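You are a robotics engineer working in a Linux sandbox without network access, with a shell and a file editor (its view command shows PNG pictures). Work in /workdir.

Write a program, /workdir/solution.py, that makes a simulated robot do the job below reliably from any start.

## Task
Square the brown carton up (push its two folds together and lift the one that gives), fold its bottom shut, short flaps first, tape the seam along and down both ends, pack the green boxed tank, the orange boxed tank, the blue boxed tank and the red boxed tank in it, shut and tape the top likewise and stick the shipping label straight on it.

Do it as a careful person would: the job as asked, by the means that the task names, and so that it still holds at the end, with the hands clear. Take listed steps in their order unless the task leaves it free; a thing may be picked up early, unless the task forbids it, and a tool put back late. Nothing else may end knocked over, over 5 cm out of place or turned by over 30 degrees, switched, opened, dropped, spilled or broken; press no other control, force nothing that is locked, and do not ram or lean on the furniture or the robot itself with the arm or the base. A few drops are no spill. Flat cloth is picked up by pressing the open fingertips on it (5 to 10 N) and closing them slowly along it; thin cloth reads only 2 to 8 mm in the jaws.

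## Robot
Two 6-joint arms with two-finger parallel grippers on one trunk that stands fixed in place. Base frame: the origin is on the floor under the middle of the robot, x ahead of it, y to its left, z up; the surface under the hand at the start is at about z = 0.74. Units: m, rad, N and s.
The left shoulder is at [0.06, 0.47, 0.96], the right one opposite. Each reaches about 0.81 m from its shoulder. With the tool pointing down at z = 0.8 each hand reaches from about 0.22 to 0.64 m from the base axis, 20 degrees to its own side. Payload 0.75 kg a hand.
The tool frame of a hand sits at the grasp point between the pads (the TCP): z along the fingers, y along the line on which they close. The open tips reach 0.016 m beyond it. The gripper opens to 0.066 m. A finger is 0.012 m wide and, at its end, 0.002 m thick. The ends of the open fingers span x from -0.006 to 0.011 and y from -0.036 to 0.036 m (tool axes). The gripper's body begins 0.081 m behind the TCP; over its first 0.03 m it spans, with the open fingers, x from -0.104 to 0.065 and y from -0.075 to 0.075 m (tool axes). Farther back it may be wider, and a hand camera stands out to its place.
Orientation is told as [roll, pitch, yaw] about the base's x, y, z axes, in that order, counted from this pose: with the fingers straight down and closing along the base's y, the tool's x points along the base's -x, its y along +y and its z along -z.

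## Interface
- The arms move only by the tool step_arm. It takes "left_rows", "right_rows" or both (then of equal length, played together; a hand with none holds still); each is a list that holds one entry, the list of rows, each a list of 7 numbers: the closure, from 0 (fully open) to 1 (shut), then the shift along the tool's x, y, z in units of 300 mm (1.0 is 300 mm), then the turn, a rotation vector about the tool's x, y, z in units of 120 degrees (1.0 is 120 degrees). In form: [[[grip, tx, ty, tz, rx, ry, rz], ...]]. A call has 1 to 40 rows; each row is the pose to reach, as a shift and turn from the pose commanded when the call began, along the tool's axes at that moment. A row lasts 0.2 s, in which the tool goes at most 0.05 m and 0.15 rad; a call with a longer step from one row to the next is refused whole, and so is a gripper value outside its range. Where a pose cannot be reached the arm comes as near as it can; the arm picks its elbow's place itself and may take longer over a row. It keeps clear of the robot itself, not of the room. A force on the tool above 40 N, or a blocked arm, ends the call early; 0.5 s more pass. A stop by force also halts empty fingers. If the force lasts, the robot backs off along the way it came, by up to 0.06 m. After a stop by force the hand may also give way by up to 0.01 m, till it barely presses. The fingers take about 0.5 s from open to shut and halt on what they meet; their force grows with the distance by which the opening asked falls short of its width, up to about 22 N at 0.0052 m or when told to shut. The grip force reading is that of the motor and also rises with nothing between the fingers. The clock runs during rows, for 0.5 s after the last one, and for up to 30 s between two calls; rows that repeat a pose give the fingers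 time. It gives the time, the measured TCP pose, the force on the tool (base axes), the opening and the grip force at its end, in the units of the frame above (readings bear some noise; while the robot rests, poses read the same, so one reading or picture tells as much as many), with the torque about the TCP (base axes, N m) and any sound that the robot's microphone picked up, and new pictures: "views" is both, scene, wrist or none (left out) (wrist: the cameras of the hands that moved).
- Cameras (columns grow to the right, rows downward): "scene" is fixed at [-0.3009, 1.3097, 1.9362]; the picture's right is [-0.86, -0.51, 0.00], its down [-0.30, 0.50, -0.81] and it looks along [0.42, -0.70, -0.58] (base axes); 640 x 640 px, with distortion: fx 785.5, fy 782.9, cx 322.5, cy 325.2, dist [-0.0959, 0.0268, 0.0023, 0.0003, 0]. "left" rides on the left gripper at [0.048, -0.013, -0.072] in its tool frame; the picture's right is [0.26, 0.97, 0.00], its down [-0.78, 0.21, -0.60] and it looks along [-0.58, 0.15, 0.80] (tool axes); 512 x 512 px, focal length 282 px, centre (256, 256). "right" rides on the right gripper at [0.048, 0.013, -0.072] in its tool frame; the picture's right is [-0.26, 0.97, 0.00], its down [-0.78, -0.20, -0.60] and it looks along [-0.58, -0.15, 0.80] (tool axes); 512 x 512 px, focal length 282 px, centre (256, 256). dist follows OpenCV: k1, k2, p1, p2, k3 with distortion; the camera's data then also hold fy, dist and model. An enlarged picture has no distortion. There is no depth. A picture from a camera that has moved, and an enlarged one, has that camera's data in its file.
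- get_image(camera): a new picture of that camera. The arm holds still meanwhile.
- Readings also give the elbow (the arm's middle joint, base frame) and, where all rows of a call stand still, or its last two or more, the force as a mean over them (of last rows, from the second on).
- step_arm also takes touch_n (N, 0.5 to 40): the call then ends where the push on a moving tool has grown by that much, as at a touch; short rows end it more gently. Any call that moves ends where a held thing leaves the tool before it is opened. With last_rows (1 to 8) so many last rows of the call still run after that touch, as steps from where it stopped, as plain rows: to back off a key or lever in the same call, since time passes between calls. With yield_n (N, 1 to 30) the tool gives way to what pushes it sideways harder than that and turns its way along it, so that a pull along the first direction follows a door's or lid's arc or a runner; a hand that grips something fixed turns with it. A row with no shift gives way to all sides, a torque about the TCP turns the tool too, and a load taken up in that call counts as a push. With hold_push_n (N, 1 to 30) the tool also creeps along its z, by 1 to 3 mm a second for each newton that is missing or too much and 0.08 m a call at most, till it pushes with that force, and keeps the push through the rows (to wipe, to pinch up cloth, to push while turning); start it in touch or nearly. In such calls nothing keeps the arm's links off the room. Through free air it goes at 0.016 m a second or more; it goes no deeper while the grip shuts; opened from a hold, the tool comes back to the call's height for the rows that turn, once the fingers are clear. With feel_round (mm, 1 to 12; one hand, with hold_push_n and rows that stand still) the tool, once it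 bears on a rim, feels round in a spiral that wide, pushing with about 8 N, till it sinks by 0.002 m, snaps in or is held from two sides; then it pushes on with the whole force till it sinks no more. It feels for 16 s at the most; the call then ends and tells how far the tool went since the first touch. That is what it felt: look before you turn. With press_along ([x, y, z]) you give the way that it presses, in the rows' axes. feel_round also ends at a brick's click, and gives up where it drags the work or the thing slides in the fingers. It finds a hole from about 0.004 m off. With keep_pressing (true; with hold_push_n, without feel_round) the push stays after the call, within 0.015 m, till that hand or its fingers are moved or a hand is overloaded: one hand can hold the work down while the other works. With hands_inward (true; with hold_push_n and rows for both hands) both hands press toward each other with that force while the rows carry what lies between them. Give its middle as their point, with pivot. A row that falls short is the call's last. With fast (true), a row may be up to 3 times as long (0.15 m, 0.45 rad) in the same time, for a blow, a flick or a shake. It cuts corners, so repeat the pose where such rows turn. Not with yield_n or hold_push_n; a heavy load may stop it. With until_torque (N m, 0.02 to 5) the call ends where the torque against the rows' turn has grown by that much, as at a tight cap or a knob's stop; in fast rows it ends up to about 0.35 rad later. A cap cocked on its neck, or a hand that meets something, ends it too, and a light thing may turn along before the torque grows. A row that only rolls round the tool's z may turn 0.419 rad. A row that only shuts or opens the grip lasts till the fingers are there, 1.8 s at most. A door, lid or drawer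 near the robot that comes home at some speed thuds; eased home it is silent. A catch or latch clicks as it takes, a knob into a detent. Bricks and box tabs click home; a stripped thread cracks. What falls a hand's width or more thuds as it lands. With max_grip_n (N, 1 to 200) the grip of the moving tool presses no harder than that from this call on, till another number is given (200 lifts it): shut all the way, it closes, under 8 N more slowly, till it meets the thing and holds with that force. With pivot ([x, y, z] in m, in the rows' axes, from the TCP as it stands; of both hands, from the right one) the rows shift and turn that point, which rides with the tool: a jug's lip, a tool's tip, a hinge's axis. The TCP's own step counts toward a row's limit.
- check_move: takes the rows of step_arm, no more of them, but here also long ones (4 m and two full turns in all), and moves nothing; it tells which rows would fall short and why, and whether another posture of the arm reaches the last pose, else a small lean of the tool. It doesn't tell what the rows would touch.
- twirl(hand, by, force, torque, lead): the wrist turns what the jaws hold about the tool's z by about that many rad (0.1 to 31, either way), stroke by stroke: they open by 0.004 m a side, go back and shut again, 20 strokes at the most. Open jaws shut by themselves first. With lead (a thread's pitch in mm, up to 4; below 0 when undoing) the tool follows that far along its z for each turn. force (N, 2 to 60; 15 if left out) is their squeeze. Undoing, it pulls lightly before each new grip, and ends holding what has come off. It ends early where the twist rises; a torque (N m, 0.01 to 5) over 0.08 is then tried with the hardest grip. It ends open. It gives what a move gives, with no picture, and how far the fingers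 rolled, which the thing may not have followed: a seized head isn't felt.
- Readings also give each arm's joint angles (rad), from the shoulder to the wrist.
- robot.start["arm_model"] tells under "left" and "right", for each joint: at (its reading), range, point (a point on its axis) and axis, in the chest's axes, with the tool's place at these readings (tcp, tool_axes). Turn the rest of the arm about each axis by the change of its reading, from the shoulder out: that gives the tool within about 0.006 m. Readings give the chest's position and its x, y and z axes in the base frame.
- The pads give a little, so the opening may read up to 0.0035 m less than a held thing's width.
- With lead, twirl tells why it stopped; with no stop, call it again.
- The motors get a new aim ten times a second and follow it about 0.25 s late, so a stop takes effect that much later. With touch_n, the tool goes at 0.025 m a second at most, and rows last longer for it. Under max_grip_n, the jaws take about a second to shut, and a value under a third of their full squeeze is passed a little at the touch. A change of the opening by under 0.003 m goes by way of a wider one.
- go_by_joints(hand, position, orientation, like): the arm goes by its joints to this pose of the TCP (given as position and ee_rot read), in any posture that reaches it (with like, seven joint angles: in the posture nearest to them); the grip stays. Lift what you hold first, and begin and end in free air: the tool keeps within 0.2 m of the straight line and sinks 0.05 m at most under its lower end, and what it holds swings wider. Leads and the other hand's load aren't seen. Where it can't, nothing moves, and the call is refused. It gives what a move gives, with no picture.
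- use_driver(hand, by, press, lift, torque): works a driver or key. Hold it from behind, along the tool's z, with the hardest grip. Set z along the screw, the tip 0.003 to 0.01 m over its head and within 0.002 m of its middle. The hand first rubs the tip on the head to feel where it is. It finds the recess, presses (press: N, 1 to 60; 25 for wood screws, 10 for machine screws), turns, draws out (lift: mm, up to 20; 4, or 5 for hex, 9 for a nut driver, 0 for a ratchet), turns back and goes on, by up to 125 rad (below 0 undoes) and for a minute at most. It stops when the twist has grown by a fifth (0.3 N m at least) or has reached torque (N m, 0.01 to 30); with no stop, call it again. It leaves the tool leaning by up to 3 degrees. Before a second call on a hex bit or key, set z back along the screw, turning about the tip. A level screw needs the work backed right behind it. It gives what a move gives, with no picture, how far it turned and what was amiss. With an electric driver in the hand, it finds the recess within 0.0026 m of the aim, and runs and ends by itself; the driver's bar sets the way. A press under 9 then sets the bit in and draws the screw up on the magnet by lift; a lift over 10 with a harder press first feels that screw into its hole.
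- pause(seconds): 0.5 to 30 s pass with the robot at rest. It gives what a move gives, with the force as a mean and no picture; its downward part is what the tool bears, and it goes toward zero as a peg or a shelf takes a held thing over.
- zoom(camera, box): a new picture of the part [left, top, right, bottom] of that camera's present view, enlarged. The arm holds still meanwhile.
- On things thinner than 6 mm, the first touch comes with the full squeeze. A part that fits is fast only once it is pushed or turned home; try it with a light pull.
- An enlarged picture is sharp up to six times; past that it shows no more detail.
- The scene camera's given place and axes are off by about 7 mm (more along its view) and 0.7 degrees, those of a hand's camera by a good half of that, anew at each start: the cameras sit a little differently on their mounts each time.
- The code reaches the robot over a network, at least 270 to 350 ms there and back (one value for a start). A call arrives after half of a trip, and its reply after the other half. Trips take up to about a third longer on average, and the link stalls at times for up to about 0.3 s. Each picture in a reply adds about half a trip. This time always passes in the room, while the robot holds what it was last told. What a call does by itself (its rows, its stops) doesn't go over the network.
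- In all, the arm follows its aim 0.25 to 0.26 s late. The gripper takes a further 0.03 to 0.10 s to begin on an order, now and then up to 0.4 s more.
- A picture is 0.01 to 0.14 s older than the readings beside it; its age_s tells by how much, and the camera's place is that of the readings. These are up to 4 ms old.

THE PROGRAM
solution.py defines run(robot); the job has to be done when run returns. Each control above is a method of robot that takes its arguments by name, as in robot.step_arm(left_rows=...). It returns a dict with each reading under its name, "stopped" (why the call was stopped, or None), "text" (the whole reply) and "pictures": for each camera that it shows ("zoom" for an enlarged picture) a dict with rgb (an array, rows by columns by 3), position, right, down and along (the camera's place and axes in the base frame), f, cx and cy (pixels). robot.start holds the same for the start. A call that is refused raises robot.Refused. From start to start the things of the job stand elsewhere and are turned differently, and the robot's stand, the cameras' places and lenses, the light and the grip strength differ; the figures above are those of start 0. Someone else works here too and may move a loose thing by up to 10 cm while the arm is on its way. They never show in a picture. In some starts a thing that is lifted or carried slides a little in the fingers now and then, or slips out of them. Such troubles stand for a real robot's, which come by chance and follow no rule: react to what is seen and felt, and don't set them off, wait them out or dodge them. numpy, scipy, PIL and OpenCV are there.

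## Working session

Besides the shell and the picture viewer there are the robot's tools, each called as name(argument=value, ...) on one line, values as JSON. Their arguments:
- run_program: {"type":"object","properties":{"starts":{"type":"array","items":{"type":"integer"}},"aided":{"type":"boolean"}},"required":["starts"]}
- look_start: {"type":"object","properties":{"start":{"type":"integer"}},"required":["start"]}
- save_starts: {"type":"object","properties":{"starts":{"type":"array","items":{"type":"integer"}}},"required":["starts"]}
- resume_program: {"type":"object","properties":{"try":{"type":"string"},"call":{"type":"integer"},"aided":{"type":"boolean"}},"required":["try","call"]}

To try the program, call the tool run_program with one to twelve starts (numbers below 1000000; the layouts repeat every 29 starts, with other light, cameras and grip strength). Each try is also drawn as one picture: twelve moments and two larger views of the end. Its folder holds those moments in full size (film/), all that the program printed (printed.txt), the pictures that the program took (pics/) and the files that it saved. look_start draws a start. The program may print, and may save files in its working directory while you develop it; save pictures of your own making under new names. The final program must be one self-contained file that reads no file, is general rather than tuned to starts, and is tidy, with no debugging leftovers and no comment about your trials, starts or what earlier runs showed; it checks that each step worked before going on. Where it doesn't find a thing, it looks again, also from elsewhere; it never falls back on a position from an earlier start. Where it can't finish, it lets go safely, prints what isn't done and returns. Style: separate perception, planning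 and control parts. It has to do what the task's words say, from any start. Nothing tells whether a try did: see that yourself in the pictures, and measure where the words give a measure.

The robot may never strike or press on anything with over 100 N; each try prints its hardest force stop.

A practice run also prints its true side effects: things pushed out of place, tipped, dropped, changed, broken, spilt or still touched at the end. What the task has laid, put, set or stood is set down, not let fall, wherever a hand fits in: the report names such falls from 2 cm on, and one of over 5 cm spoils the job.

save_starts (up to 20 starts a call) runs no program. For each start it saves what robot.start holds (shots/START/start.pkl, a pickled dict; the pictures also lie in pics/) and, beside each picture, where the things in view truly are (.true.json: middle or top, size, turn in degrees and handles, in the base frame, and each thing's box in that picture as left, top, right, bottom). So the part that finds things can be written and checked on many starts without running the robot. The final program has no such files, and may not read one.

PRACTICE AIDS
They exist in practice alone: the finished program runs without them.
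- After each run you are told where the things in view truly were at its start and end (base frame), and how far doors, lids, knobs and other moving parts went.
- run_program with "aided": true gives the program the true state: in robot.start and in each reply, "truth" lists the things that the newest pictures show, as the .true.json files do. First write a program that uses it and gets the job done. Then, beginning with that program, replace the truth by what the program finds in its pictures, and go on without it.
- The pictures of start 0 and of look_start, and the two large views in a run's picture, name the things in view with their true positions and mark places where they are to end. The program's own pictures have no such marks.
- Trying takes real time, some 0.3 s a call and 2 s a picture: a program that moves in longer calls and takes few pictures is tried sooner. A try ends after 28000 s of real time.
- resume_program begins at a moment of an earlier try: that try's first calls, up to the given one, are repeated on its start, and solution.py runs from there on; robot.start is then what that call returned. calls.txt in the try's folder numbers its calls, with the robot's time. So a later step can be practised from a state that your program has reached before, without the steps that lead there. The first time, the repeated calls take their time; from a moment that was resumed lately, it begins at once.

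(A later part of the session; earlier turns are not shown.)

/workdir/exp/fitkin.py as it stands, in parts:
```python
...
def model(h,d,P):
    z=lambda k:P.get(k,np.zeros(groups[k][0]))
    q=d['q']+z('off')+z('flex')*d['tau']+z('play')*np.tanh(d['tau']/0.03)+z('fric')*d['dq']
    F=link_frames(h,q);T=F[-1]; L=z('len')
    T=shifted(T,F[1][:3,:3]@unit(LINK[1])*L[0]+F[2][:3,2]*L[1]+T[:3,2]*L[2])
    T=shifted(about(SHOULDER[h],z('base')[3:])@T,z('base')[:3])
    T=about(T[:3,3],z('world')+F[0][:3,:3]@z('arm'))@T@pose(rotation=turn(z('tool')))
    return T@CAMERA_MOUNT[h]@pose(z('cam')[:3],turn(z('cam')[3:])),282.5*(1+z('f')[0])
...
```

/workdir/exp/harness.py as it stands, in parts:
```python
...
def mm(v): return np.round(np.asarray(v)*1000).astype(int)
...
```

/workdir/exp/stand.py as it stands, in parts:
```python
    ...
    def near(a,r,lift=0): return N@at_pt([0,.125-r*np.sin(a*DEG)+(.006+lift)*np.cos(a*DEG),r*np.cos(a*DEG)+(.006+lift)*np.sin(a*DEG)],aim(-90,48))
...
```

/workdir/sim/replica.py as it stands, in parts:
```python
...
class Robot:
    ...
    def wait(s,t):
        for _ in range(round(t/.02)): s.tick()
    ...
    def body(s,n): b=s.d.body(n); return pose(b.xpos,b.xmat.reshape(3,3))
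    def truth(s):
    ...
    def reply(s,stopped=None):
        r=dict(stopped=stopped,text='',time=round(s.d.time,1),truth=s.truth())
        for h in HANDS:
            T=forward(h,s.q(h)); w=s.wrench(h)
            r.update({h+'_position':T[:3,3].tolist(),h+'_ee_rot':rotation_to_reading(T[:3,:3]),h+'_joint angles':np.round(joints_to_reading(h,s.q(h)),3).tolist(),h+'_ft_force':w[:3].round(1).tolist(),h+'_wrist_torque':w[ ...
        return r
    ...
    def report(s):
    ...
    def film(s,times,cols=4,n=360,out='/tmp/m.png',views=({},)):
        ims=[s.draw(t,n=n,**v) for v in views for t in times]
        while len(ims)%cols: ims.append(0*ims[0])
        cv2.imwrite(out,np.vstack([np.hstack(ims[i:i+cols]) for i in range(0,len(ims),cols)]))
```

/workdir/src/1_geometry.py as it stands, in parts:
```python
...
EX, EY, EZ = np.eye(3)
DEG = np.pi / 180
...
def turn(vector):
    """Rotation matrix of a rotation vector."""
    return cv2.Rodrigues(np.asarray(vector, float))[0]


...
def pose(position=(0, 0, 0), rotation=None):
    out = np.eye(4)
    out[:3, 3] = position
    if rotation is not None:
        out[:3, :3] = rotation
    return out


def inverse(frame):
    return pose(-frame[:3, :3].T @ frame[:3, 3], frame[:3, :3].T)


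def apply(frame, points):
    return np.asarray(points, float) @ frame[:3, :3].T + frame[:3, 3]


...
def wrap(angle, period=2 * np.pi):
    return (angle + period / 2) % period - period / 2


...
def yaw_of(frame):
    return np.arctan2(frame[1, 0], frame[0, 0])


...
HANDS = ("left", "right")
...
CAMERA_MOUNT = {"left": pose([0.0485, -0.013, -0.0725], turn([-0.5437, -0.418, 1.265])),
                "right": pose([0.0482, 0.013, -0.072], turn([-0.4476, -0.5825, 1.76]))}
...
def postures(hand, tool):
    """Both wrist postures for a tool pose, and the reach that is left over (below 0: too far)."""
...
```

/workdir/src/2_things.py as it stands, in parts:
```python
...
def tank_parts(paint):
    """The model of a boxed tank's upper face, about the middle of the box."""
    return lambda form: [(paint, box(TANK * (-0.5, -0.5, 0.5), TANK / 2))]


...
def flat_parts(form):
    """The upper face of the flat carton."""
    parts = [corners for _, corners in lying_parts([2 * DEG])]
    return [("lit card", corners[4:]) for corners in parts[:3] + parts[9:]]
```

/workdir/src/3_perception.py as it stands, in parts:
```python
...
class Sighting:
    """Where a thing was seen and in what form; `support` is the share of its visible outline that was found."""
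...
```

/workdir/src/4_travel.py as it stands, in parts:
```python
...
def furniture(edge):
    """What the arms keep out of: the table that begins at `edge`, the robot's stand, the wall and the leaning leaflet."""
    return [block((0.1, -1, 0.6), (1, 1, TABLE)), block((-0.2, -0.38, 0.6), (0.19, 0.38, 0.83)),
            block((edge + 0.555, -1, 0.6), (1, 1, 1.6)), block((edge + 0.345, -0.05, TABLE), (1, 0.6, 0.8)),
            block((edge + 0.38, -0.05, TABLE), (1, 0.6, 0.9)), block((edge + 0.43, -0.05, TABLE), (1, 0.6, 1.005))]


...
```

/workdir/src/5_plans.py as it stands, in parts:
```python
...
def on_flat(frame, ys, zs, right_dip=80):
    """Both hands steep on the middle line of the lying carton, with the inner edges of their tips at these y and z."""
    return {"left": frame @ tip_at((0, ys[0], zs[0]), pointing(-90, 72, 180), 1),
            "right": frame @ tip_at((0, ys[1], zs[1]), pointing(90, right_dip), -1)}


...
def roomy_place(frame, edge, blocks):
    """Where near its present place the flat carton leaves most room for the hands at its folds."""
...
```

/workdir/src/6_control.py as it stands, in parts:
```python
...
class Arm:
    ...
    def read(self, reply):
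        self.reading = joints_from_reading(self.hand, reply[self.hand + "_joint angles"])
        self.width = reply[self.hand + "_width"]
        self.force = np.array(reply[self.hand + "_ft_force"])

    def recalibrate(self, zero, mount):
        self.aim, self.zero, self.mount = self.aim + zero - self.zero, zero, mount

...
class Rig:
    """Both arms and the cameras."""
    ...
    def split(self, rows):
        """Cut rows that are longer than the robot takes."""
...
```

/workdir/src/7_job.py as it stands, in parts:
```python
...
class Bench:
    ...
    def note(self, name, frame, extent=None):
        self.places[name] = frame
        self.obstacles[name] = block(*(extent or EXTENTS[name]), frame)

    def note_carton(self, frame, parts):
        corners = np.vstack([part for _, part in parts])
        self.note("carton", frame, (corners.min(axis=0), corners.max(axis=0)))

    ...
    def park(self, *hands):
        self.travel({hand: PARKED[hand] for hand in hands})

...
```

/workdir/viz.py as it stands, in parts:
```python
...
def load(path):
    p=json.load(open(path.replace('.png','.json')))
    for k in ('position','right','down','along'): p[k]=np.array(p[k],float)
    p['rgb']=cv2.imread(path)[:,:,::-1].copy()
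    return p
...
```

```bash
cd /workdir && cat exp/harness.py mk.py loc.py sim/replica.py sim/mklayouts.py; cat exp/recs.py; ls exp sim runs | head -150
```

```text
# ---------------- development harness ----------------
import pickle,time,traceback,sys
np.set_printoptions(precision=4,suppress=True,linewidth=200)
LOG=open('log.txt','w'); META=open('meta.pkl','wb'); MARKS=open('marks.pkl','wb'); SEEN=open('seen.pkl','wb'); CAMS=open('cams.pkl','wb')
def log(*a): print(re.sub(' +',' ',' '.join(map(str,a))).replace('[ ','['),file=LOG,flush=True)
def mm(v): return np.round(np.asarray(v)*1000).astype(int)
def caller():
    f=sys._getframe(1)
    while f and not(JOBLINE<f.f_lineno<ENDLINE and f.f_code.co_name not in('travel','look','park','roll','press','<listcomp>')): f=f.f_back
    return f'{f.f_code.co_name}:{f.f_lineno-JOBLINE}' if f else '?'
class Rec:
    def __init__(s,robot,n=0): s._r=robot; s.start=robot.start; s.Refused=robot.Refused; s.n=n; s.f=open('rec.pkl','wb'); s.bench=None; s.last=robot.start; s.busy=False
    def __getattr__(s,name):
        def call(**k):
            s.n+=1; r=s.last=getattr(s._r,name)(**k); who=caller()
            d={a:b for a,b in r.items() if a!='pictures'}; d.update(n=s.n,call=name,args=k,wall=time.time(),who=who,zero={h:a.zero for h,a in s.bench.rig.arms.items()},carton=s.bench.places.get('carton'))
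            pickle.dump(d,s.f); s.f.flush()
            if name=='step_arm' and SHOTS and re.match(SHOTS,who) and 'LOCAL' not in globals():
                im=s.zoom(camera='scene',box=[235,225,475,465])['pictures']['zoom']['rgb']; pickle.dump(dict(n=s.n-1,who=who,rgb=cv2.resize(im,(400,400),interpolation=cv2.INTER_AREA)),CAMS); CAMS.flush()
            return r
        return call
_picture=Rig.picture
def picture(s,h):
    p=_picture(s,h); a=s[h]; p.n=s.robot.n
    pickle.dump(dict(n=p.n,who=caller(),h=h,reading=a.reading,width=a.width,beside=p.beside,truth=s.robot.last.get('truth'),f=p.focal,cx=p.centre[0]+.5,cy=p.centre[1]+.5,png=cv2.imencode('.png',p.raw)[1],cal=dict(zero=a.zero,mount=a.mount,gain=a.gain)),META); META.flush(); return p
Rig.picture=picture
_locate=locate
def locate(model,near,pictures,*a,**k):
    s=_locate(model,near,pictures,*a,**k)
    pickle.dump(dict(who=caller(),ns=[p.n for p in pictures],name=model.__qualname__.split('.')[0],parts=model(s.form),near=near,frame=s.frame,form=s.form,support=s.support,count=s.count,args={a:b for a,b in k.items() if a!='context'}),SEEN); SEEN.flush(); return s
def run(robot):
    st=pickle.loads(RESUME) if RESUME else None
    rec=Rec(robot,st['n'] if st else 0); bench=rec.bench=Bench(rec); first=0
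    if st:
        first=st['step']; vars(bench).update(st['bench'])
        for h in HANDS: vars(bench.rig[h]).update(st['arms'][h])
    for k in range(first,LAST+2):
        m=dict(n=rec.n,step=k,bench={a:b for a,b in vars(bench).items() if a!='rig'},arms={h:vars(a) for h,a in bench.rig.arms.items()})
        if 'LOCAL' in globals(): m['sim']=robot.save()
        pickle.dump(m,MARKS); MARKS.flush(); log('STEP',k,'call',rec.n)
        if k>LAST or k>=len(STEPS): break
        try: STEPS[k][1](bench)
        except Exception as e:
            log('FAIL',rec.n,repr(e)[:200],*[f'{f.name}:{f.lineno-JOBLINE*(f.lineno>JOBLINE)}' for f in traceback.extract_tb(e.__traceback__)[1:]]); break
#!/usr/bin/env python3
"""mk.py final | mk.py LAST [from=RUN:STEP] [shots=regex] [out=file] [extra=file]"""
import sys,glob,pickle,os
os.chdir('/workdir'); kw=dict(a.split('=',1) for a in sys.argv[2:]); F=sorted(glob.glob('src/*.py')); T=[open(f).read() for f in F]; s=''.join(T)
if sys.argv[1]!='final':
    R=None
    if 'from' in kw:
        run,step=kw['from'].split(':'); f=open(glob.glob(f'{run}/marks.pkl' if '/' in run else f'runs/{run}*/marks.pkl')[0],'rb')
        while (m:=pickle.load(f))['step']!=int(step): pass
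        R=pickle.dumps(m); print('resume at call',m['n'])
    s+=open('exp/harness.py').read()+f"JOBLINE={''.join(T[:-1]).count(chr(10))}; ENDLINE={s.count(chr(10))}; LAST={sys.argv[1]}; SHOTS={kw.get('shots','')!r}; RESUME={R!r}\n"+(open(kw['extra']).read() if 'extra' in kw else '')
open(kw.get('out','solution.py'),'w').write(s)
#!/usr/bin/env python3
"""loc.py [layout] [key=value..]: run solution.py on the local replica; t=1,2,3 draws those times; v=az,el,span"""
import sys,os,time,traceback; sys.path.insert(0,'/workdir/sim')
import replica,numpy as np
kw=dict(a.split('=') for a in sys.argv[1:] if '=' in a); pos=[a for a in sys.argv[1:] if '=' not in a]
times=kw.pop('t',None); views=kw.pop('v','20,35,0.8'); cols=int(kw.pop('cols',4)); px=int(kw.pop('n',330)); quiet=kw.pop('q',None); src=kw.pop('src','/workdir/solution.py')
d=f'/tmp/loc{os.getpid()}'; os.makedirs(d,exist_ok=True); os.chdir(d)
S={'LOCAL':True}; exec(compile(open(src).read(),src,'exec'),S)
kw={k:eval(v) for k,v in kw.items()}
if S.get('RESUME'): kw['q0']={h:a['aim'] for h,a in S['pickle'].loads(S['RESUME'])['arms'].items()}
r=replica.Robot(int(pos[0]) if pos else 0,**kw); t0=time.time()
try: S['run'](r)
except Exception: traceback.print_exc(limit=-3)
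if os.path.exists('log.txt'): os.system(f"sed 's/  */ /g' log.txt | tail -n {quiet or 200}")
r.report(); print(f'sim {r.d.time:.0f}s wall {time.time()-t0:.0f}s'); os.system(f'rm -r {d}')
if times:
    T=np.linspace(*eval(times.replace(':',','))) if ':' in times else eval('['+times+']')
    r.film(T,cols,px,views=[dict(zip(('az','el','span'),eval(v))) for v in views.split('/')])
"""My own rough MuJoCo replica of the cell, built from measurements, for designing motions."""
import mujoco,numpy as np,cv2,json,pickle,os
from scipy.spatial import ConvexHull
exec(open('/workdir/src/1_geometry.py').read())
K=np.array([62,240,210,78,37,12.0]); SAGK=np.array([43,380,330,60,150,30]); PLAY=np.array([0.003,0.011,0.009,0.002,0.002,0.003])
MASSES=((1,0.79,(0.02,0,0.2)),(2,0.73,(0,0,0.186)),(5,0.72,(-0.008,0,0.1)))
MOUNT={"left": pose([0.0485,-0.013,-0.0725],turn([-0.5437,-0.418,1.265])),"right": pose([0.0482,0.013,-0.072],turn([-0.4476,-0.5825,1.76]))}
MUF=float(os.environ.get("MUF",.4))
def S(v): return ' '.join(f'{x:.6g}' for x in np.ravel(v))
def Q(R): return S(np.roll(Rotation.from_matrix(R).as_quat(),1))
def box(name,lo,hi,extra=''):
    lo,hi=np.array(lo,float),np.array(hi,float); return f'<geom name="{name}" type="box" pos="{S((lo+hi)/2)}" size="{S(abs(hi-lo)/2)}" {extra}/>'
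def arm(h,play):
    c='class="arm"'; J=lambda j:f'<joint name="{h}{j}" axis="{S(JOINT_AXIS[j])}" frictionloss="{play[j]*K[j]}" damping="{K[j]*0.08}" armature="{[.15,.15,.1,.03,.02,.01][j]}" solreffriction="0.004 1" solimpfriction="0.999 0.9999 0.001"/>'
    s=1 if h=='right' else -1
    fing=''.join(f'<body name="{h}f{k}" gravcomp="1"><joint name="{h}f{k}" type="slide" axis="0 {1-2*k} 0" range="0 0.033" armature="1" damping="150"/><geom name="{h}.finger{k}" type="mesh" mesh="finger{k}" {c} mass="0.02" priority="1" friction="{MUF} 0.002 0.0001" condim="4"/></body>' for k in(0,1))
    return f'''<body pos="{S(SHOULDER[h])}" gravcomp="1">{J(0)}<geom name="{h}.base" type="cylinder" size="0.05 0.03" {c} mass=".2"/>
<body gravcomp="1">{J(1)}<geom name="{h}.upper" type="capsule" fromto="0 0 0.02 0 0 0.3" size="0.025" {c} mass=".79"/>
<body pos="{S(LINK[1])}" gravcomp="1">{J(2)}<geom name="{h}.elbow" size="0.045" {c} mass=".2"/><geom name="{h}.fore" type="capsule" fromto="0 0 0.03 0 0 0.26" size="0.028" {c} mass=".5"/>
<body pos="0 0 0.3" gravcomp="1">{J(3)}<geom name="{h}.wrist" size="0.038" {c} mass=".1"/><body gravcomp="1">{J(4)}<geom name="{h}.wrist2" type="capsule" fromto="0 0 0 0 0 0.03" size="0.03" {c} mass=".1"/>
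<body name="{h}tool" pos="0 0 {HAND_LENGTH}" gravcomp="1">{J(5)}
{box(h+'.motor',(-.03,-.03,-.165),(.03,.03,-.096),c+' mass=".35"')}{box(h+'.rail',(-.02,-.075,-.096),(.02,.075,-.072),c+' mass=".1"')}
{box(h+'.bracket',(-.104,-.024,-.137),(-.06,.024,-.092),c+' mass=".05"')}{box(h+'.strut',(-.06,-.012,-.137),(-.03,.012,-.115),c+' mass=".01"')}{box(h+'.cam',(.041,s*.015-.012,-.092),(.065,s*.015+.012,-.068),c+' mass=".01"')}{fing}
</body></body></body></body></body></body>'''.replace('class="arm"',f'class="arm" contype="{2 if s>0 else 4}" conaffinity="{5 if s>0 else 3}"')
def wall(name,L,H,inner,P):
    """frame: x along the wall from its hinge, y inward, z up"""
    m=lambda a:f'class="card" mass="{a*P["density"]}"'; out=box('carton.'+name,(0,-.003,-H),(L,0,H),m(L*2*H))
    for e,s in(('top',1),('bottom',-1)):
        out+=f'<body name="{name} {e}" pos="0 0 {s*H}"><joint name="{name} {e}" axis="{-s} 0 0" range="{P["flap_range"]}" stiffness="{P["kflap"]*L}" damping="{0.03*L}" frictionloss="{P["frf"]*L}" armature="2e-4" solreffriction="0.003 1" solimpfriction="0.9999 0.9999 0.001"/>'+box(f'carton.{name}-{e}',(.003,-.003,0),(L-.003,0,s*.0795),m(L*.08))+'</body>'
    return out+inner
def carton(T,P):
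    hinge=lambda n,s:f'<joint name="{n}" axis="0 0 {s}" ref="{np.pi/2}" range="{2*DEG} {P["wall_max"]*DEG}" stiffness="{P["kwall"] if n=="w0" else 0}" frictionloss="{P["fr"]*.38 if n=="w0" else 0}" damping="0.004" armature="2e-4" solreffriction="0.003 1" solimpfriction="0.9999 0.9999 0.001"/>'
    R=turn(EZ*np.pi/2); nest=lambda n,j,s,L,inner:f'<body name="{n}" pos="{L} 0 0" quat="{Q(R)}">{hinge(j,s)}{inner}</body>'
    x=nest('left','w0',-1,.25,wall('left',.16,.047,nest('back','w1',1,.16,wall('back',.25,.0505,nest('right','w2',-1,.25,wall('right',.16,.047,'',P)),P)),P))
    return f'<body name="front" pos="{S(T[:3,3])}" quat="{Q(T[:3,:3])}"><freejoint/>'+wall('front',.25,.0505,x,P)+'</body>'
PARAMS=dict(density=0.52,kwall=0.35,kflap=1.5,fr=0.16,frf=0.55,keep=0.78,give=0.55,flap_range='-2.2 3.0',wall_max=135,mu=0.35,mu_card=0.4)
def layout(n):
    p=f'/workdir/sim/layouts.json'; return json.load(open(p))[str(n)]
class Robot:
    class Refused(Exception): pass
    def __init__(s,n=0,seed=0,noise=1.0,**over):
        P=s.P=dict(PARAMS,**over); L=s.L=layout(n); rng=s.rng=np.random.default_rng(seed); rx,ry=L['room']
        free=lambda name,c,yaw,g:f'<body name="{name}" pos="{S(c)}" quat="{Q(turn(EZ*yaw*DEG))}"><freejoint/>{g}</body>'
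        c,yaw=L['carton']; R=turn(EZ*(yaw+90)*DEG)@np.c_[EY,EZ,EX]; T=pose(np.array([c[0],c[1],.7431])-.125*R[:,0],R); th0=2*DEG
        if 'at' in P:   # x, y, yaw, turn about the long axis (0 lying, 90 bottom up, -90 upright), wall angle
            x,y,yaw,tip,th0=P['at']; th0*=DEG; R=turn(EZ*(yaw+90)*DEG)@turn(EY*tip*DEG)@np.c_[EY,EZ,EX]
            T=pose(np.array([x,y,{0:.7431,90:.8701,-90:.7936}[tip]])-.125*R[:,0]-(tip!=0)*.08*R[:,1],R)
        cols=dict(green='.2 .45 .15 1',orange='.9 .5 .1 1',blue='.1 .3 .7 1',red='.7 .15 .12 1')
        things=''.join(free('tank '+k,[*v[0][:2],.7611],v[1],box('tank.'+k,(-.0575,-.026,-.021),(.0575,.026,.021),f'mass=".08" rgba="{cols[k]}"')) for k,v in L['tanks'].items())
        things+=free('gun',[*L['gun'][0][:2],.7691],L['gun'][1],box('gun.handle',(-.1535,-.0295,-.015),(-.031,-.0075,.015),'mass=".06" rgba=".7 .1 .1 1"')+box('gun.plate',(-.041,-.04,-.029),(.08,.021,-.027),'mass=".05" rgba=".8 .8 .8 1"')+box('gun.plate2',(.08,-.055,-.029),(.14,-.03,-.027),'mass=".02" rgba=".8 .8 .8 1"')+'<geom name="gun.roll" type="cylinder" pos=".031 .009 0" size=".0535 .025" mass=".19" rgba=".7 .45 .15 1"/><geom name="gun.roller" type="cylinder" pos=".141 -.05 0" size=".012 .026" mass=".02" rgba=".1 .1 .1 1" priority="2" friction=".15"/>'+box('gun.blade',(.128,-.03,-.025),(.131,-.025,.025),'mass=".003"'))
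        lc,ly=L['label']; d=heading((ly+90)*DEG)
        things+=free('feeder',[*(np.array(lc)+.026*d)[:2],.7776],ly+90,box('feeder',(-.059,-.06,-.0375),(.059,.06,.0375),'mass=".6" rgba=".12 .13 .16 1"')+box('label',(-.083,-.038,.037),(.031,.038,.038),'mass=".001" rgba="1 1 1 1"'))
        st=box('table',(.24+rx,-.53+ry-.1,.70),(.78+rx,.5+ry,.74),'rgba=".6 .66 .72 1"')+box('stand',(-.2,-.65,.7),(.19,.65,.83),'rgba=".2 .2 .2 1"')+box('wall',(.8+rx,-1,.7),(.82+rx,1,1.2),'rgba=".85 .85 .8 1"')
        st+=f'<geom name="leaflet" type="box" pos="{.655+rx} {.26+ry} .873" size=".003 .21 .149" euler="0 0.47 0" rgba=".95 .95 .9 1"/>'
        fv=lambda k:S([[x,(1-2*k)*y,z] for z,xs,t in((.016,(-.002,.008),.002),(-.03,(-.019,.019),.022),(-.05,(-.027,.027),.0255),(-.072,(-.02,.02),.0255)) for x in xs for y in(0,t)])
        s.play={h:PLAY*(1+noise*rng.normal(0,.15,6)) for h in HANDS}; s.err={h:noise*rng.normal(0,.002,6) for h in HANDS}
        xml=f'''<mujoco><compiler angle="radian"/><option timestep="0.001" integrator="implicitfast" cone="elliptic" impratio="10"><flag multiccd="enable"/></option>
<default><geom friction="{P['mu']}" solref="0.003 1" solimp="0.97 0.995 0.0005"/><default class="arm"><geom rgba=".25 .25 .27 1" friction=".5"/></default><default class="card"><geom rgba=".72 .55 .35 1" friction="{min(P['mu'],P['mu_card'])}"/></default></default>
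<asset><mesh name="finger0" vertex="{fv(0)}"/><mesh name="finger1" vertex="{fv(1)}"/></asset>
<worldbody>{st}{things}{carton(T,P)}{''.join(arm(h,s.play[h]) for h in HANDS)}</worldbody>
<contact>{''.join(f'<exclude body1="{a}" body2="{b}"/>' for a,b in(('front','right'),('front','back'),('left','right')))}{''.join(f'<exclude body1="{h}f0" body2="{h}f1"/>' for h in HANDS)}</contact>
<equality><joint joint1="w1" joint2="w0" solref=".002 1" solimp=".999 .9999 .001"/><joint joint1="w2" joint2="w0" solref=".002 1" solimp=".999 .9999 .001"/>{''.join(f'<joint joint1="{h}f0" joint2="{h}f1" solref=".003 1" solimp=".99 .999 .001"/>' for h in HANDS)}</equality>
<actuator>{''.join(''.join(f'<position joint="{h}{j}" kp="{K[j]}"/>' for j in range(6))+''.join(f'<position joint="{h}f{k}" kp="8460" forcerange="-22 22"/>' for k in(0,1)) for h in HANDS)}</actuator></mujoco>'''
        m=s.m=mujoco.MjModel.from_xml_string(xml); d=s.d=mujoco.MjData(m)
        s.adr={h:m.joint(h+'0').qposadr[0] for h in HANDS}; s.dof={h:m.joint(h+'0').dofadr[0] for h in HANDS}
        s.flaps=[f'{w} {e}' for e in('bottom','top') for w in('front','left','back','right')]
        s.creases=np.array([m.joint(n).qposadr[0] for n in['w0']+s.flaps]); m.qpos_spring[s.creases]=0; m.qpos_spring[s.creases[0]]=th0+((.085*np.cos(th0)-.05)/P['kwall'] if 'at' in P and P['at'][3]==0 else 0)
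        for n in('w0','w1','w2'): d.joint(n).qpos=th0
        for i,(n,a) in enumerate(zip(s.flaps,P.get('flaps',[]))):
            d.joint(n).qpos=a*DEG; m.qpos_spring[s.creases[i+1]]=a*DEG
            if i<P.get('taped',0): m.joint(n).stiffness=30
        s.qc={}; s.cmd={}; s.grip={h:0 for h in HANDS}
        for h in HANDS:
            s.qc[h]=P['q0'][h] if 'q0' in P else joints_from_reading(h,L['q'][h]); s.cmd[h]=forward(h,s.qc[h]); d.qpos[s.adr[h]:s.adr[h]+8]=[*(s.qc[h]+s.err[h]),.033,.033]
        s.queue=[]; s.touched={}; s.frames=[]; s.hulls={}; s.hook=None; s.wait(0.5); d.time=0; s.frames=[]; s.first={t['id']:t for t in s.truth()}; s.start=s.reply()
        s.start['pictures']={}
    def tick(s):
        m,d=s.m,s.d; s.queue.append({h:(s.qc[h].copy(),s.grip[h]) for h in HANDS}); now=s.queue[0]
        if len(s.queue)>8: s.queue.pop(0)
        for i,h in enumerate(HANDS):
            q,c=now[h]; d.ctrl[8*i:8*i+8]=[*(q+s.err[h]),*[.033*(1-c)-(.003 if c>=1 else 0)]*2]
            if len(s.frames)==0 or round(d.time/.02)%5==0:
                F=link_frames(h,q); t=np.zeros(6)
                for l,ms,cc in MASSES:
                    p=apply(F[l],cc)
                    for j in range(1,l+1): r=p-F[j][:3,3]; a=F[j][:3,:3]@JOINT_AXIS[j]; t[j]+=9.81*ms*(r[0]*a[1]-r[1]*a[0])
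                d.qfrc_applied[s.dof[h]:s.dof[h]+6]=t*K/SAGK
        mujoco.mj_step(m,d,20)
        a=d.qpos[s.creases]; r=m.qpos_spring[s.creases]; k=np.r_[s.P["keep"],[.56]*8]
        m.qpos_spring[s.creases]=np.clip(r,k*(a-s.P['give']),np.maximum(k*(a+s.P['give']),a+.3))
        for g1,g2 in d.contact.geom[d.contact.dist<0]:
            s.touched.setdefault((g1,g2),[]).append(d.time)
        if round(d.time/.02)%10==0: s.frames.append((d.time,d.qpos.copy()))
        if s.hook: s.hook(s)
    def wait(s,t):
        for _ in range(round(t/.02)): s.tick()
    def q(s,h): return s.d.qpos[s.adr[h]:s.adr[h]+6]-s.err[h]
    def wrench(s,h):
        mujoco.mj_rnePostConstraint(s.m,s.d); root=s.m.body(h+'tool').rootid[0]
        return np.r_[s.d.cfrc_ext[s.m.body_rootid==root,3:].sum(0),0,0,0]
    def body(s,n): b=s.d.body(n); return pose(b.xpos,b.xmat.reshape(3,3))
    def truth(s):
        def one(name,id,T,**k): return dict(name=name,id=id,centre=T[:3,3].round(3).tolist(),yaw=round(np.arctan2(T[1,0],T[0,0])/DEG),tilt=round(np.arccos(np.clip(T[2,2],-1,1))/DEG),pose=T,**k)
        F=s.body('front'); th=round(s.d.joint('w0').qpos[0]/DEG,1)
        out=[one('brown carton','carton',F@pose([.125,-.0015,0],np.c_[-EX,EZ,EY]))]
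        for w,L in(('left',.16),('back',.25),('right',.16)): out.append(dict(name=f'brown carton {w} wall',id=w,now=round(180-th,1) if w=='back' else th,centre=apply(s.body(w),[L/2,-.0015,0]).tolist(),axis=(-F[:3,2]).tolist()))
        for n in s.flaps:
            L=.25 if n[0] in'fb' else .16; B=s.body(n); out.append(dict(name=f'brown carton {n} flap',id=n,now=round(s.d.joint(n).qpos[0]/DEG,1),pivot=apply(B,[L/2,0,0]).tolist()))
        G=s.body('gun'); out.append(one('red tape gun','gun',G,handles=[apply(G,[-.0935,-.018,0]).tolist()]))
        out+=[one('boxed tank',k,s.body('tank '+k)) for k in s.L['tanks']]; out.append(one('shipping label','label',s.body('feeder')@pose([-.026,0,.0375],turn(-EZ*np.pi/2))))
        return out
    def reply(s,stopped=None):
        r=dict(stopped=stopped,text='',time=round(s.d.time,1),truth=s.truth())
        for h in HANDS:
            T=forward(h,s.q(h)); w=s.wrench(h)
            r.update({h+'_position':T[:3,3].tolist(),h+'_ee_rot':rotation_to_reading(T[:3,:3]),h+'_joint angles':np.round(joints_to_reading(h,s.q(h)),3).tolist(),h+'_ft_force':w[:3].round(1).tolist(),h+'_wrist_torque':w[3:].round(2).tolist(),h+'_width':round(s.d.qpos[s.adr[h]+6:s.adr[h]+8].sum(),4),h+'_grasp_force':0})
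        return r
    def solve(s,h,T,near):
        q,sp=nearest_posture(h,T,near); lim=np.minimum(q-JOINT_LOW,JOINT_HIGH-q)
        if sp<0 or lim.min()<0: s.bad(h,'REACH' if sp<0 else f'LIMIT{lim.argmin()}')
        return np.clip(q,JOINT_LOW,JOINT_HIGH)
    def bad(s,h,w): s.touched.setdefault((h,w),[]).append(s.d.time)
    def glide(s,to,t):
        a={h:s.qc[h] for h in to}; n=round(t/.02)
        for i in range(n):
            for h in to: s.qc[h]=a[h]+(to[h]-a[h])*(i+1)/n
            s.tick()
    def step_arm(s,**k):
        s.wait(.16); hs=[h for h in HANDS if h+'_rows' in k]; c0=dict(s.cmd); stopped=None
        for h in hs:
            if 'max_grip_n' in k: f=min(22,k['max_grip_n']); i=8*HANDS.index(h)+6; s.m.actuator_forcerange[i:i+2]=[-f,22]
        for i in range(len(k[hs[0]+'_rows'][0])):
            to={}; t=.2
            if k.get('hands_inward'):
                u=unit(s.cmd['left'][:3,3]-s.cmd['right'][:3,3])
                for h,v in(('left',-u),('right',u)): e=v*.0004*(k['hold_push_n']+2+s.wrench(h)[:3]@v); c0[h]=shifted(c0[h],e); s.cmd[h]=shifted(s.cmd[h],e)
            for h in hs:
                r=np.array(k[h+'_rows'][0][i]); T=c0[h]@pose(r[1:4]*.3,turn(r[4:]*120*DEG)); dd,da=apart(T,s.cmd[h])
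                if dd>.0501 or da>.1501: raise s.Refused('step')
                to[h]=s.solve(h,T,s.qc[h]); jump=np.abs(to[h]-s.qc[h]).max(); t=max(t,jump/2)
                if jump>0.5: s.bad(h,'WHIRL')
                if r[0]!=s.grip[h] and dd<1e-4: t=.6
                s.cmd[h]=T; s.grip[h]=r[0]
            s.glide(to,t)
            if max(np.linalg.norm(s.wrench(h)[:3]) for h in hs)>40:
                stopped='the force on the tool passed its limit'
                for h in hs: s.qc[h]=s.q(h).copy(); s.cmd[h]=forward(h,s.qc[h])
                break
        s.wait(.5); r=s.reply(stopped); s.wait(.16); return r
    def go_by_joints(s,hand,position,orientation,like=None):
        T=pose(position,rotation_from_reading(orientation)); q=s.solve(hand,T,joints_from_reading(hand,like)); s.cmd[hand]=T
        s.glide({hand:q},max(1.2,np.abs(q-s.qc[hand]).max()/1.2)); s.wait(.8); return s.reply()
    def pause(s,seconds): s.wait(seconds); return s.reply()
    def get_image(s,camera,box=None):
        r=s.reply(); r['pictures']={n:dict(rgb=np.zeros((512,512,3),np.uint8),f=282,cx=256,cy=256) for n in(camera,'zoom')}; return r
    zoom=get_image
    # ---- reports and drawing
    def report(s):
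        out={}
        for (a,b),ts in s.touched.items():
            if not isinstance(a,str):
                a,b=sorted([s.m.geom(a).name,s.m.geom(b).name]); ga,gb=a.split('.')[0],b.split('.')[0]
                if ga==gb=='carton' or ('table' in(a,b) and not {ga,gb}&set(HANDS)) or ('finger' in b and ga in('carton','gun')): continue
                if ga in('carton','gun') and gb not in HANDS: a=ga
            out.setdefault(f'{a}~{b}',[]).extend(ts)
        print('CONTACTS',*[f'{k}@{min(v):.1f}-{max(v):.1f}' for k,v in sorted(out.items(),key=lambda kv:min(kv[1]))])
        print('MOVED',*[f"{t['id']} {1000*np.linalg.norm(np.subtract(t['centre'],s.first[t['id']]['centre'])):.0f}" for t in s.truth() if 'yaw' in t and np.linalg.norm(np.subtract(t['centre'],s.first[t['id']]['centre']))>.004])
    def hull(s,g):
        if g not in s.hulls:
            m=s.m; z=m.geom_size[g]; t=m.geom_type[g]; A=np.arange(10)*np.pi/5
            if t==6: V=np.array([[x,y,w] for x in(-1,1) for y in(-1,1) for w in(-1,1)])*z
            elif t==7: i=m.geom_dataid[g]; V=m.mesh_vert[m.mesh_vertadr[i]:][:m.mesh_vertnum[i]].astype(float)
            else:
                rings=[(1,z[1])] if t==5 else [(1,z[1]*(t==3)+.3*z[0]),(.5,z[1]*(t==3)+.9*z[0])]
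                V=np.array([[r*z[0]*np.cos(a),r*z[0]*np.sin(a),w*h] for a in A for r,h in rings for w in(-1,1)])
            E=np.unique(ConvexHull(V).equations.round(4),axis=0); s.hulls[g]=(V,[(e,np.where(abs(V@e[:3]+e[3])<3e-4)[0]) for e in E])
        return s.hulls[g]
    def draw(s,time,az=0,el=35,at=(.42,0,.86),span=.8,n=400):
        t,q=min(s.frames,key=lambda f:abs(f[0]-time)); d=mujoco.MjData(s.m); d.qpos=q; mujoco.mj_kinematics(s.m,d)
        R=axes(heading(az*DEG,el*DEG),y=-EZ-.01*heading(az*DEG)); im=np.full((n,n,3),235,np.uint8); Z=np.full((n,n),9.,np.float32); sc=n/span; light=unit([-.3,-.5,-.8])
        for g in range(s.m.ngeom):
            name=s.m.geom(g).name
            if name=='wall' or (name=='stand' and el<20 and abs(az)<60) or (name=='leaflet' and abs(az)>110): continue
            V,faces=s.hull(g); G=R.T@d.geom_xmat[g].reshape(3,3); W=V@G.T+R.T@(d.geom_xpos[g]-at); px=W[:,:2]*sc+n/2
            for e,idx in faces:
                nn=G@e[:3]
                if nn[2]>-1e-2: continue
                P=cv2.convexHull(px[idx].round().astype(np.int32))[:,0]; lo=np.clip(P.min(0),0,n); hi=np.clip(P.max(0)+1,0,n)
                if (hi<=lo).any(): continue
                M=np.zeros((hi[1]-lo[1],hi[0]-lo[0]),np.uint8); cv2.fillConvexPoly(M,P-lo,1)
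                if s.m.geom_type[g]>=6: cv2.polylines(M,[P-lo],True,2)
                v,u=np.mgrid[lo[1]:hi[1],lo[0]:hi[0]]; p=W[idx[0]]; z=np.clip(p[2]-(nn[0]*((u-n/2)/sc-p[0])+nn[1]*((v-n/2)/sc-p[1]))/nn[2],W[idx,2].min(),W[idx,2].max())
                zz=Z[lo[1]:hi[1],lo[0]:hi[0]]; ok=(M>0)&(z<zz); zz[ok]=z[ok]; col=s.m.geom_rgba[g][2::-1]*255*(.55+.6*max(0,nn@light))
                im[lo[1]:hi[1],lo[0]:hi[0]][ok]=np.clip(np.where(M[ok][:,None]==2,col*.55,col),0,255)
        cv2.putText(im,f'{t:.1f}',(3,14),0,.5,(0,0,200)); return im
    def film(s,times,cols=4,n=360,out='/tmp/m.png',views=({},)):
        ims=[s.draw(t,n=n,**v) for v in views for t in times]
        while len(ims)%cols: ims.append(0*ims[0])
        cv2.imwrite(out,np.vstack([np.hstack(ims[i:i+cols]) for i in range(0,len(ims),cols)]))
import json,pickle,glob,numpy as np,sys
sys.path.insert(0,'/workdir/exp'); from recs import recs
out={}
for d in sorted(glob.glob('/workdir/shots/*'),key=lambda p:int(p.split('/')[-1])):
    n=int(d.split('/')[-1]); T=[]
    for f in glob.glob(d+'/pics/*.true.json'): T+=json.load(open(f))['things']
    for r in sorted(glob.glob(f'/workdir/runs/*_start{n}/rec.pkl')):
        try:
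            for x in recs(r.split('/')[-2])[:25]: T+=[t for t in x.get('truth') or [] if t['name'] in('red tape gun','leaflet','shipping label')]
        except Exception as e: pass
    get=lambda name:next((t for t in T if t['name']==name),None); pr=lambda t:t and [t['centre'],t['yaw']]
    tanks={tuple(t['centre']):t for t in T if t['name']=='boxed tank'}; ts=sorted(tanks.values(),key=lambda t:t['centre'][0]); ts=sorted(ts[:2],key=lambda t:t['centre'][1])+sorted(ts[2:],key=lambda t:t['centre'][1])
    st=pickle.load(open(d+'/start.pkl','rb')); lf=get('leaflet')
    room=[round(lf['centre'][0]-.684,3),round(lf['centre'][1]-.26,3)] if lf else {0:[0,0],2:[0,-.05],3:[.05,0],4:[.05,-.1],6:[.05,0]}.get(n)
    out[n]=dict(room=room or [0,0],carton=pr(get('brown carton')),label=pr(get('shipping label')),gun=pr(get('red tape gun')),tanks=dict(zip(('green','orange','blue','red'),map(pr,ts))),q={h:st[h+'_joint angles'] for h in('left','right')})
    print(n,room,out[n]['carton'],out[n]['gun'],out[n]['label'],len(ts))
    r=out[n]['room']; out[n]['gun']=out[n]['gun'] or [[.459+r[0],-.316+r[1],.769],2]; out[n]['label']=out[n]['label'] or [[.555+r[0],-.45+r[1],.815],-90]
json.dump(out,open('/workdir/sim/layouts.json','w'))
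import pickle,numpy as np
for _f in sorted(__import__('glob').glob('/workdir/src/*.py'),key=lambda p:p.replace('_','0')): exec(compile(open(_f).read(),_f,'exec'))
np.set_printoptions(precision=4,suppress=True,linewidth=200)
def recs(run):
    f=open(f'/workdir/runs/{run}/rec.pkl','rb'); out=[]
    while True:
        try:
            x=pickle.load(f); out+=x if isinstance(x,list) else [x]
        except EOFError: return out
def with_commands(run):
    cmd={h:None for h in HANDS}
    for r in recs(run):
        a=r.get('args',{}); moved=[]
        if 'cmd' in r and 'tag' in r:
            if r.get('stopped'): return
            if r['tag'] in('move','joints'): r['n']=0; yield r,r['cmd'],list(HANDS)
            continue
        if r.get('call')=='go_by_joints':
            cmd[a['hand']]=pose(a['position'],rotation_from_reading(a['orientation'])); moved=[a['hand']]
        elif r.get('call')=='step_arm':
            for h in HANDS:
                if h+'_rows' in a:
                    row=np.array(a[h+'_rows'][0][-1]); moved.append(h)
                    if cmd[h] is not None: cmd[h]=cmd[h]@pose(row[1:4]*.3,turn(row[4:]*120*DEG))
                    if r.get('stopped') or 'hold_push_n' in a: cmd[h]=None
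            if 'back' in r['text']: cmd={h:None for h in HANDS}
        yield r,dict(cmd),moved
def cams(run):
    f=open(f'/workdir/runs/{run}/cams.pkl','rb'); out=[]
    while True:
        try: out.append(pickle.load(f))
        except EOFError: return out
def hit(c,u,v,n,d):
    r=c['cam'][:3,:3]@[(u-c['cx'])/c['f'],(v-c['cy'])/c['f'],1]; o=c['cam'][:3,3]
    return o+r*(d-o@n)/(r@n)
import glob,json
def metas(run):
    f=open(f'/workdir/runs/{run}/meta.pkl','rb'); out=[]
    files=sorted((p for p in glob.glob(f'/workdir/runs/{run}/pics/*.png') if '/000_' not in p and p.endswith(('left.png','right.png'))),key=lambda p:int(p.split('/')[-1].split('_')[0]))
    while True:
        try: m=pickle.load(f)
        except EOFError: return out
        while np.abs(json.load(open(files[0][:-3]+'json'))['position']-m['position']).max()>1e-4: files.pop(0)
        m['file']=files.pop(0); out.append(m)
def rgb(m): return cv2.imread(m['file'])[:,:,::-1].copy()
def sheet(ims,cols,size=None,name='/tmp/m.png'):
    ims=[cv2.resize(np.ascontiguousarray(i[:,:,::-1]),(size,size),interpolation=cv2.INTER_AREA) if size else i[:,:,::-1] for i in ims]
    while len(ims)%cols: ims.append(0*ims[0])
    cv2.imwrite(name,np.vstack([np.hstack(ims[i:i+cols]) for i in range(0,len(ims),cols)]))
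class FakeArm:
    def __init__(s,h): s.hand=h; s.zero=np.zeros(6); s.mount=CAMERA_MOUNT[h]; s.gain=np.ones(3)
    def recalibrate(s,z,m): s.zero,s.mount=z,m
def pictures_of(run):
    arms={h:FakeArm(h) for h in HANDS}; out=[]
    for m in metas(run):
        a=arms[m['h']]; a.reading,a.width=m['reading'],m['width']; vars(a).update(m.get('cal',{}))
        p=Picture(dict(m,rgb=rgb(m)),a,m.get('beside',(np.zeros((0,3)),[]))); p.meta=m; out.append(p)
    return arms,out
def draw(p,parts,frame=np.eye(4),im=None,k=1):
    im=cv2.resize(np.clip(p.rgb*(.6+.4*p.clear[...,None])+40*(1-p.clear[...,None])*EZ,0,255).astype(np.uint8),None,fx=k,fy=k) if im is None else im
    parts=[(a,apply(frame,c)) for a,c in parts]; paints,sh,n=outline(parts,p); px=p.project(sh@np.vstack([c for _,c in parts]))
    for a in set(paints):
        o,f,c=p.edges(a,px[paints==a],n[paints==a],2)
        for u,ff,cc in zip(px[paints==a],f,c): cv2.circle(im,np.round((u+.5)*k-.5).astype(int).tolist(),1,(0,255,0) if ff else (255,0,0) if cc else (0,160,255),-1)
    return im
def true(p,name): return [t for t in p.meta['truth'] if t['name']==name]
exp:
calib.py
ctl0.py
dev.py
dyn.py
fitcal.py
fitdyn.py
fitk.py
fitkin.py
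fitsync.py
g1.py
gun1.py
gun2.py
gun3.py
harness.py
kin.py
lab1.py
lab2.py
pop1.py
pop2.py
pop3.py
recs.py
s1.py
s2.py
s3.py
shape.py
sq1.py
sq2.py
sq3.py
sq4.py
sq5.py
sq6.py
sq7.py
sq8.py
stand.py
survey.py
t1.py
tape.py
v1.py
v2.py
v3.py
w1.py

runs:
002_start1
003_start0
004_start2
004_start4
004_start6
005_start0
006_start0
007_start5
007_start8
008_start0
008_start7
009_start0
010_start0
011_start0
012_start0
013_start0
014_start0
015_start0
016_start0
017_start0
018_start0
019_start0
020_start0
021_start0
022_start0
023_start0
024_start0
025_start0
026_start0
027_start0
028_start0
029_start0
030_start0
031_start0
032_start0
033_start0
034_start0
035_start0
036_start0
037_start0
038_start0
039_start0
040_start0
041_start0
042_start0
043_start0
044_start0
045_start0
046_start0
047_start0
048_start0
049_start0
050_start0
051_start0
052_start0
052_start1
052_start2
052_start3
052_start4
052_start5
052_start6
052_start8

sim:
cal.pkl
layouts.json
mklayouts.py
replica.py
```

```bash
cd /workdir && python3 - <<'E'
s=open('sim/replica.py').read()
s=s.replace("""'mass=".001" rgba="1 1 1 1"'))""","""'mass=".001" rgba="1 1 1 1" contype="0" conaffinity="0"'))""")
s=s.replace("""        m.qpos_spring[s.creases]=np.clip(r,k*(a-s.P['give']),np.maximum(k*(a+s.P['give']),a+.3))""","""        m.qpos_spring[s.creases]=np.where(s.taped,r,np.clip(r,k*(a-s.P['give']),np.maximum(k*(a+s.P['give']),a+.3)))""")
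s=s.replace("s.queue=[]; s.touched={}","s.taped=np.r_[0,np.arange(8)<P.get('taped',0)]>0; s.queue=[]; s.touched={}")
s=s.replace("    def tick(s):","""    def save(s): return dict(qpos=s.d.qpos.copy(),spring=s.m.qpos_spring.copy(),k=s.m.jnt_stiffness.copy(),own=dict(qc=dict(s.qc),cmd=dict(s.cmd),grip=dict(s.grip),taped=s.taped.copy()),time=s.d.time)
    def restore(s,v):
        s.d.qpos=v['qpos']; s.d.qvel=0; s.m.qpos_spring=v['spring']; s.m.jnt_stiffness=v['k']; vars(s).update(v['own']); s.queue=[]; s.frames=[]; s.d.time=v['time']; s.wait(.2); s.start=dict(s.reply(),pictures={})
    def tape(s):
        for i,n in enumerate(s.flaps):
            if s.body(n)[2,3]>s.body('front')[2,3]: s.taped[i+1]=1; s.m.joint(n).stiffness=8; s.m.qpos_spring[s.creases[i+1]]=90*DEG
    def tick(s):""")
open('sim/replica.py','w').write(s)
E
cat > sim/fake.py <<'E'
# perception replaced by the replica's state (executed in the solution's namespace)
_rng=np.random.default_rng(SIM.seed)
def _level(p,yaw,z,n=1): return pose((*(np.array(p[:2])+n*_rng.normal(0,.0012,2)),z),turn(EZ*(yaw+n*_rng.normal(0,.006))))
def locate(model,near,pictures,form=(),**k):
    T={t['id']:t for t in SIM.truth()}; form=np.array(form,float)
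    if model is lying_parts:
        P=T['carton']['pose']; F=_level(P[:3,3],yaw_of(P),TABLE); form=np.array([T['left']['now']*DEG])
    elif model is carton_parts:
        A=SIM.body('front'); mid=(np.array(T['left']['centre'])+T['right']['centre'])/2
        if abs(A[2,2])<.95: return Sighting(near,form,0,0,None)
        yaw=yaw_of(near)+wrap(yaw_of(A)-np.pi/2-yaw_of(near),np.pi); F=_level(mid,yaw,near[2,3]); form[0]=wrap(yaw_of(SIM.body('left'))-yaw,np.pi)
        for n in SIM.flaps:
            p=apply(inverse(F),T[n]['pivot']); form[(1 if p[2]>0 else 5)+int(round(np.arctan2(p[1],p[0])/np.pi*2))%4]=T[n]['now']*DEG
    elif model is gun_parts: P=T['gun']['pose']; F=_level(P[:3,3],yaw_of(P),TABLE+GUN_HEIGHT)
    elif model is label_parts: P=T['label']['pose']; F=_level(P[:3,3],yaw_of(P)+np.pi/2,TABLE+LABEL_HEIGHT)
    else: P=T[model(())[0][0]]['pose']; F=_level(P[:3,3],yaw_of(near)+wrap(yaw_of(P)-yaw_of(near),np.pi),TABLE+TANK[2]/2)
    if model in(lying_parts,carton_parts): log('seen',f'{SIM.d.time:.0f}s',mm(F[:2,3]),round(yaw_of(F)/DEG+90*(model is carton_parts)),(form/DEG).round().astype(int))
    return Sighting(F,form,1,100,None)
def _survey(b):
    for h in HANDS: b.rig[h].recalibrate(SIM.err[h],CAMERA_MOUNT[h])
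    b.park('right','left'); b.edge=.245+SIM.L['room'][0]; b.obstacles={}
    b.note_carton(locate(lying_parts,np.eye(4),[]).frame,flat_parts(()))
    for n,m in [(p,tank_parts(p)) for p in TANK_PAINTS]+[('gun',gun_parts),('label',label_parts)]: b.note(n,locate(m,np.eye(4),[]).frame)
STEPS=((STEPS[0][0],_survey),)+STEPS[1:]
Rig.picture=lambda s,h:None
_run_tape=run_tape
def run_tape(*a,**k): r=_run_tape(*a,**k); SIM.tape(); return r
_log=log
def log(*a): _log(*a,*[f'{SIM.d.time:.0f}s']*(a[0] in('STEP','FAIL')))
E
sed -i 's/rng=s.rng=np.random.default_rng(seed);/rng=s.rng=np.random.default_rng(seed); s.seed=seed;/' sim/replica.py
cat > loc.py <<'E'
#!/usr/bin/env python3
"""loc.py [layout] [key=value..]: run /tmp/s.py on the local replica (folder /tmp/L<layout>); t=1,2,3 draws those times; v=az,el,span"""
import sys,os,time,traceback,pickle; sys.path.insert(0,'/workdir/sim')
os.environ['OMP_NUM_THREADS']=os.environ['OPENBLAS_NUM_THREADS']='1'
import replica,numpy as np
kw=dict(a.split('=') for a in sys.argv[1:] if '=' in a); pos=[a for a in sys.argv[1:] if '=' not in a]
times=kw.pop('t',None); views=kw.pop('v','20,35,0.8'); cols=int(kw.pop('cols',4)); px=int(kw.pop('n',330)); quiet=kw.pop('q',None); src=kw.pop('src','/tmp/s.py'); at=eval(kw.pop('c','(.42,0,.86)'))
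d=f'/tmp/L{pos[0]}'+kw.pop('d',''); os.makedirs(d,exist_ok=True); os.chdir(d)
r=replica.Robot(int(pos[0]),**{k:eval(v) for k,v in kw.items()}); t0=time.time()
if 'show' in pos: r.frames=pickle.load(open('frames.pkl','rb'))
else:
    S={'LOCAL':True,'SIM':r}; exec(compile(open(src).read(),src,'exec'),S); exec(compile(open('/workdir/sim/fake.py').read(),'fake','exec'),S)
    if S['RESUME']: r.restore(pickle.loads(S['RESUME'])['sim'])
    try: S['run'](r)
    except Exception: traceback.print_exc(limit=-3)
    print(*[l.strip() for l in open('log.txt')][-int(quiet or 200):],sep=' | ')
    r.report(); print(f'sim {r.d.time:.0f}s wall {time.time()-t0:.0f}s'); pickle.dump(r.frames,open('frames.pkl','wb'))
if times:
    T=np.linspace(*eval(times.replace(':',','))) if ':' in times else eval('['+times+']')
    r.film(T,cols,px,views=[dict(zip(('az','el','span'),eval(v)),at=at) for v in views.split('/')])
E
./mk.py 8 out=/tmp/s.py && (./loc.py 0 & ./loc.py 3; wait)
```

```text
STEP 0 call 0 0s | seen 9s [441 73] -78 [2] | STEP 1 call 4 9s | FAIL 4 Trouble('there is no free way for the left hand') square_up:195 slide_flat_carton:115 travel:35 travel:1118 9s
CONTACTS
MOVED
sim 9s wall 1s
STEP 0 call 0 0s | seen 9s [440 70] -90 [2] | STEP 1 call 4 9s | FAIL 4 Trouble('there is no free way for the left hand') square_up:195 slide_flat_carton:115 travel:35 travel:1118 9s
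CONTACTS
MOVED
sim 9s wall 1s
```

```bash
cd /workdir && cat > /tmp/d1.py <<'E'
import sys; sys.path.insert(0,'/workdir/exp')
from recs import *
f=open('/tmp/L0/marks.pkl','rb'); pickle.load(f); m=pickle.load(f)
B=m['bench']; start=B['places']['carton']; print(start)
bl=furniture(B['edge'])+[o for n,o in B['obstacles'].items() if n!='carton']
end=roomy_place(start,B['edge'],bl[1:]); print(end)
T=on_flat(start,(.07,-.2),(.037,.039))
for h in HANDS: print(h,T[h][:3,3],np.array(postures(h,T[h])[0])/DEG)
E
python3 /tmp/d1.py; cat sim/layouts.json | python3 -c "
import json,sys
for k,v in json.load(sys.stdin).items(): print(k,v['room'],v['carton'],v['gun'],v['label'])"
```

```text
[[ 0.0038  1.      0.      0.4402]
 [-1.      0.0038  0.      0.0698]
 [ 0.      0.      1.      0.74  ]
 [ 0.      0.      0.      1.    ]]
[[1.     0.     0.     0.48  ]
 [0.     1.     0.     0.0848]
 [0.     0.     1.     0.74  ]
 [0.     0.     0.     1.    ]]
left [0.5227 0.0702 0.7897] [[ -37.3075   77.0634   11.2277  -11.2849  105.8621  -39.27  ]
 [ -37.3075   77.0634   11.2277  168.7151 -105.8621  140.73  ]]
right [0.2354 0.0691 0.7944] [[  75.3653   52.8536   57.1472  -10.4484   67.7486   78.9208]
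 [  75.3653   52.8536   57.1472  169.5516  -67.7486 -101.0792]]
0 [0.0, 0.0] [[0.44, 0.07, 0.742], -90.0] [[0.459, -0.316, 0.769], 2.0] [[0.555, -0.45, 0.815], -90.0]
1 [0.05, -0.05] [[0.43, 0.015, 0.742], -75.0] [[0.509, -0.366, 0.769], 2] [[0.602, -0.51, 0.815], -105.0]
2 [0, -0.05] [[0.462, 0.034, 0.742], -101.0] [[0.459, -0.366, 0.769], 2] [[0.596, -0.482, 0.815], -89.0]
3 [0.05, 0] [[0.441, 0.073, 0.742], -78.0] [[0.509, -0.316, 0.769], 2] [[0.721, -0.443, 0.815], -100.0]
4 [0.05, -0.1] [[0.49, -0.03, 0.742], -90.0] [[0.509, -0.41600000000000004, 0.769], 2] [[0.605, -0.55, 0.815], -90.0]
5 [0.0, 0.0] [[0.362, 0.092, 0.742], -88.0] [[0.459, -0.316, 0.769], 2] [[0.473, -0.457, 0.815], -103.0]
6 [0.05, 0] [[0.49, 0.07, 0.742], -90.0] [[0.509, -0.316, 0.769], 2] [[0.605, -0.45, 0.815], -90.0]
7 [0.0, 0.0] [[0.44, 0.07, 0.742], -90.0] [[0.459, -0.316, 0.769], 2.0] [[0.555, -0.45, 0.815], -90.0]
8 [0, 0] [[0.447, 0.01, 0.742], -87.0] [[0.459, -0.316, 0.769], 2] [[0.677, -0.507, 0.815], -104.0]
9 [0.0, 0.0] [[0.44, 0.07, 0.742], -90.0] [[0.459, -0.316, 0.769], 2] [[0.555, -0.45, 0.815], -90.0]
```

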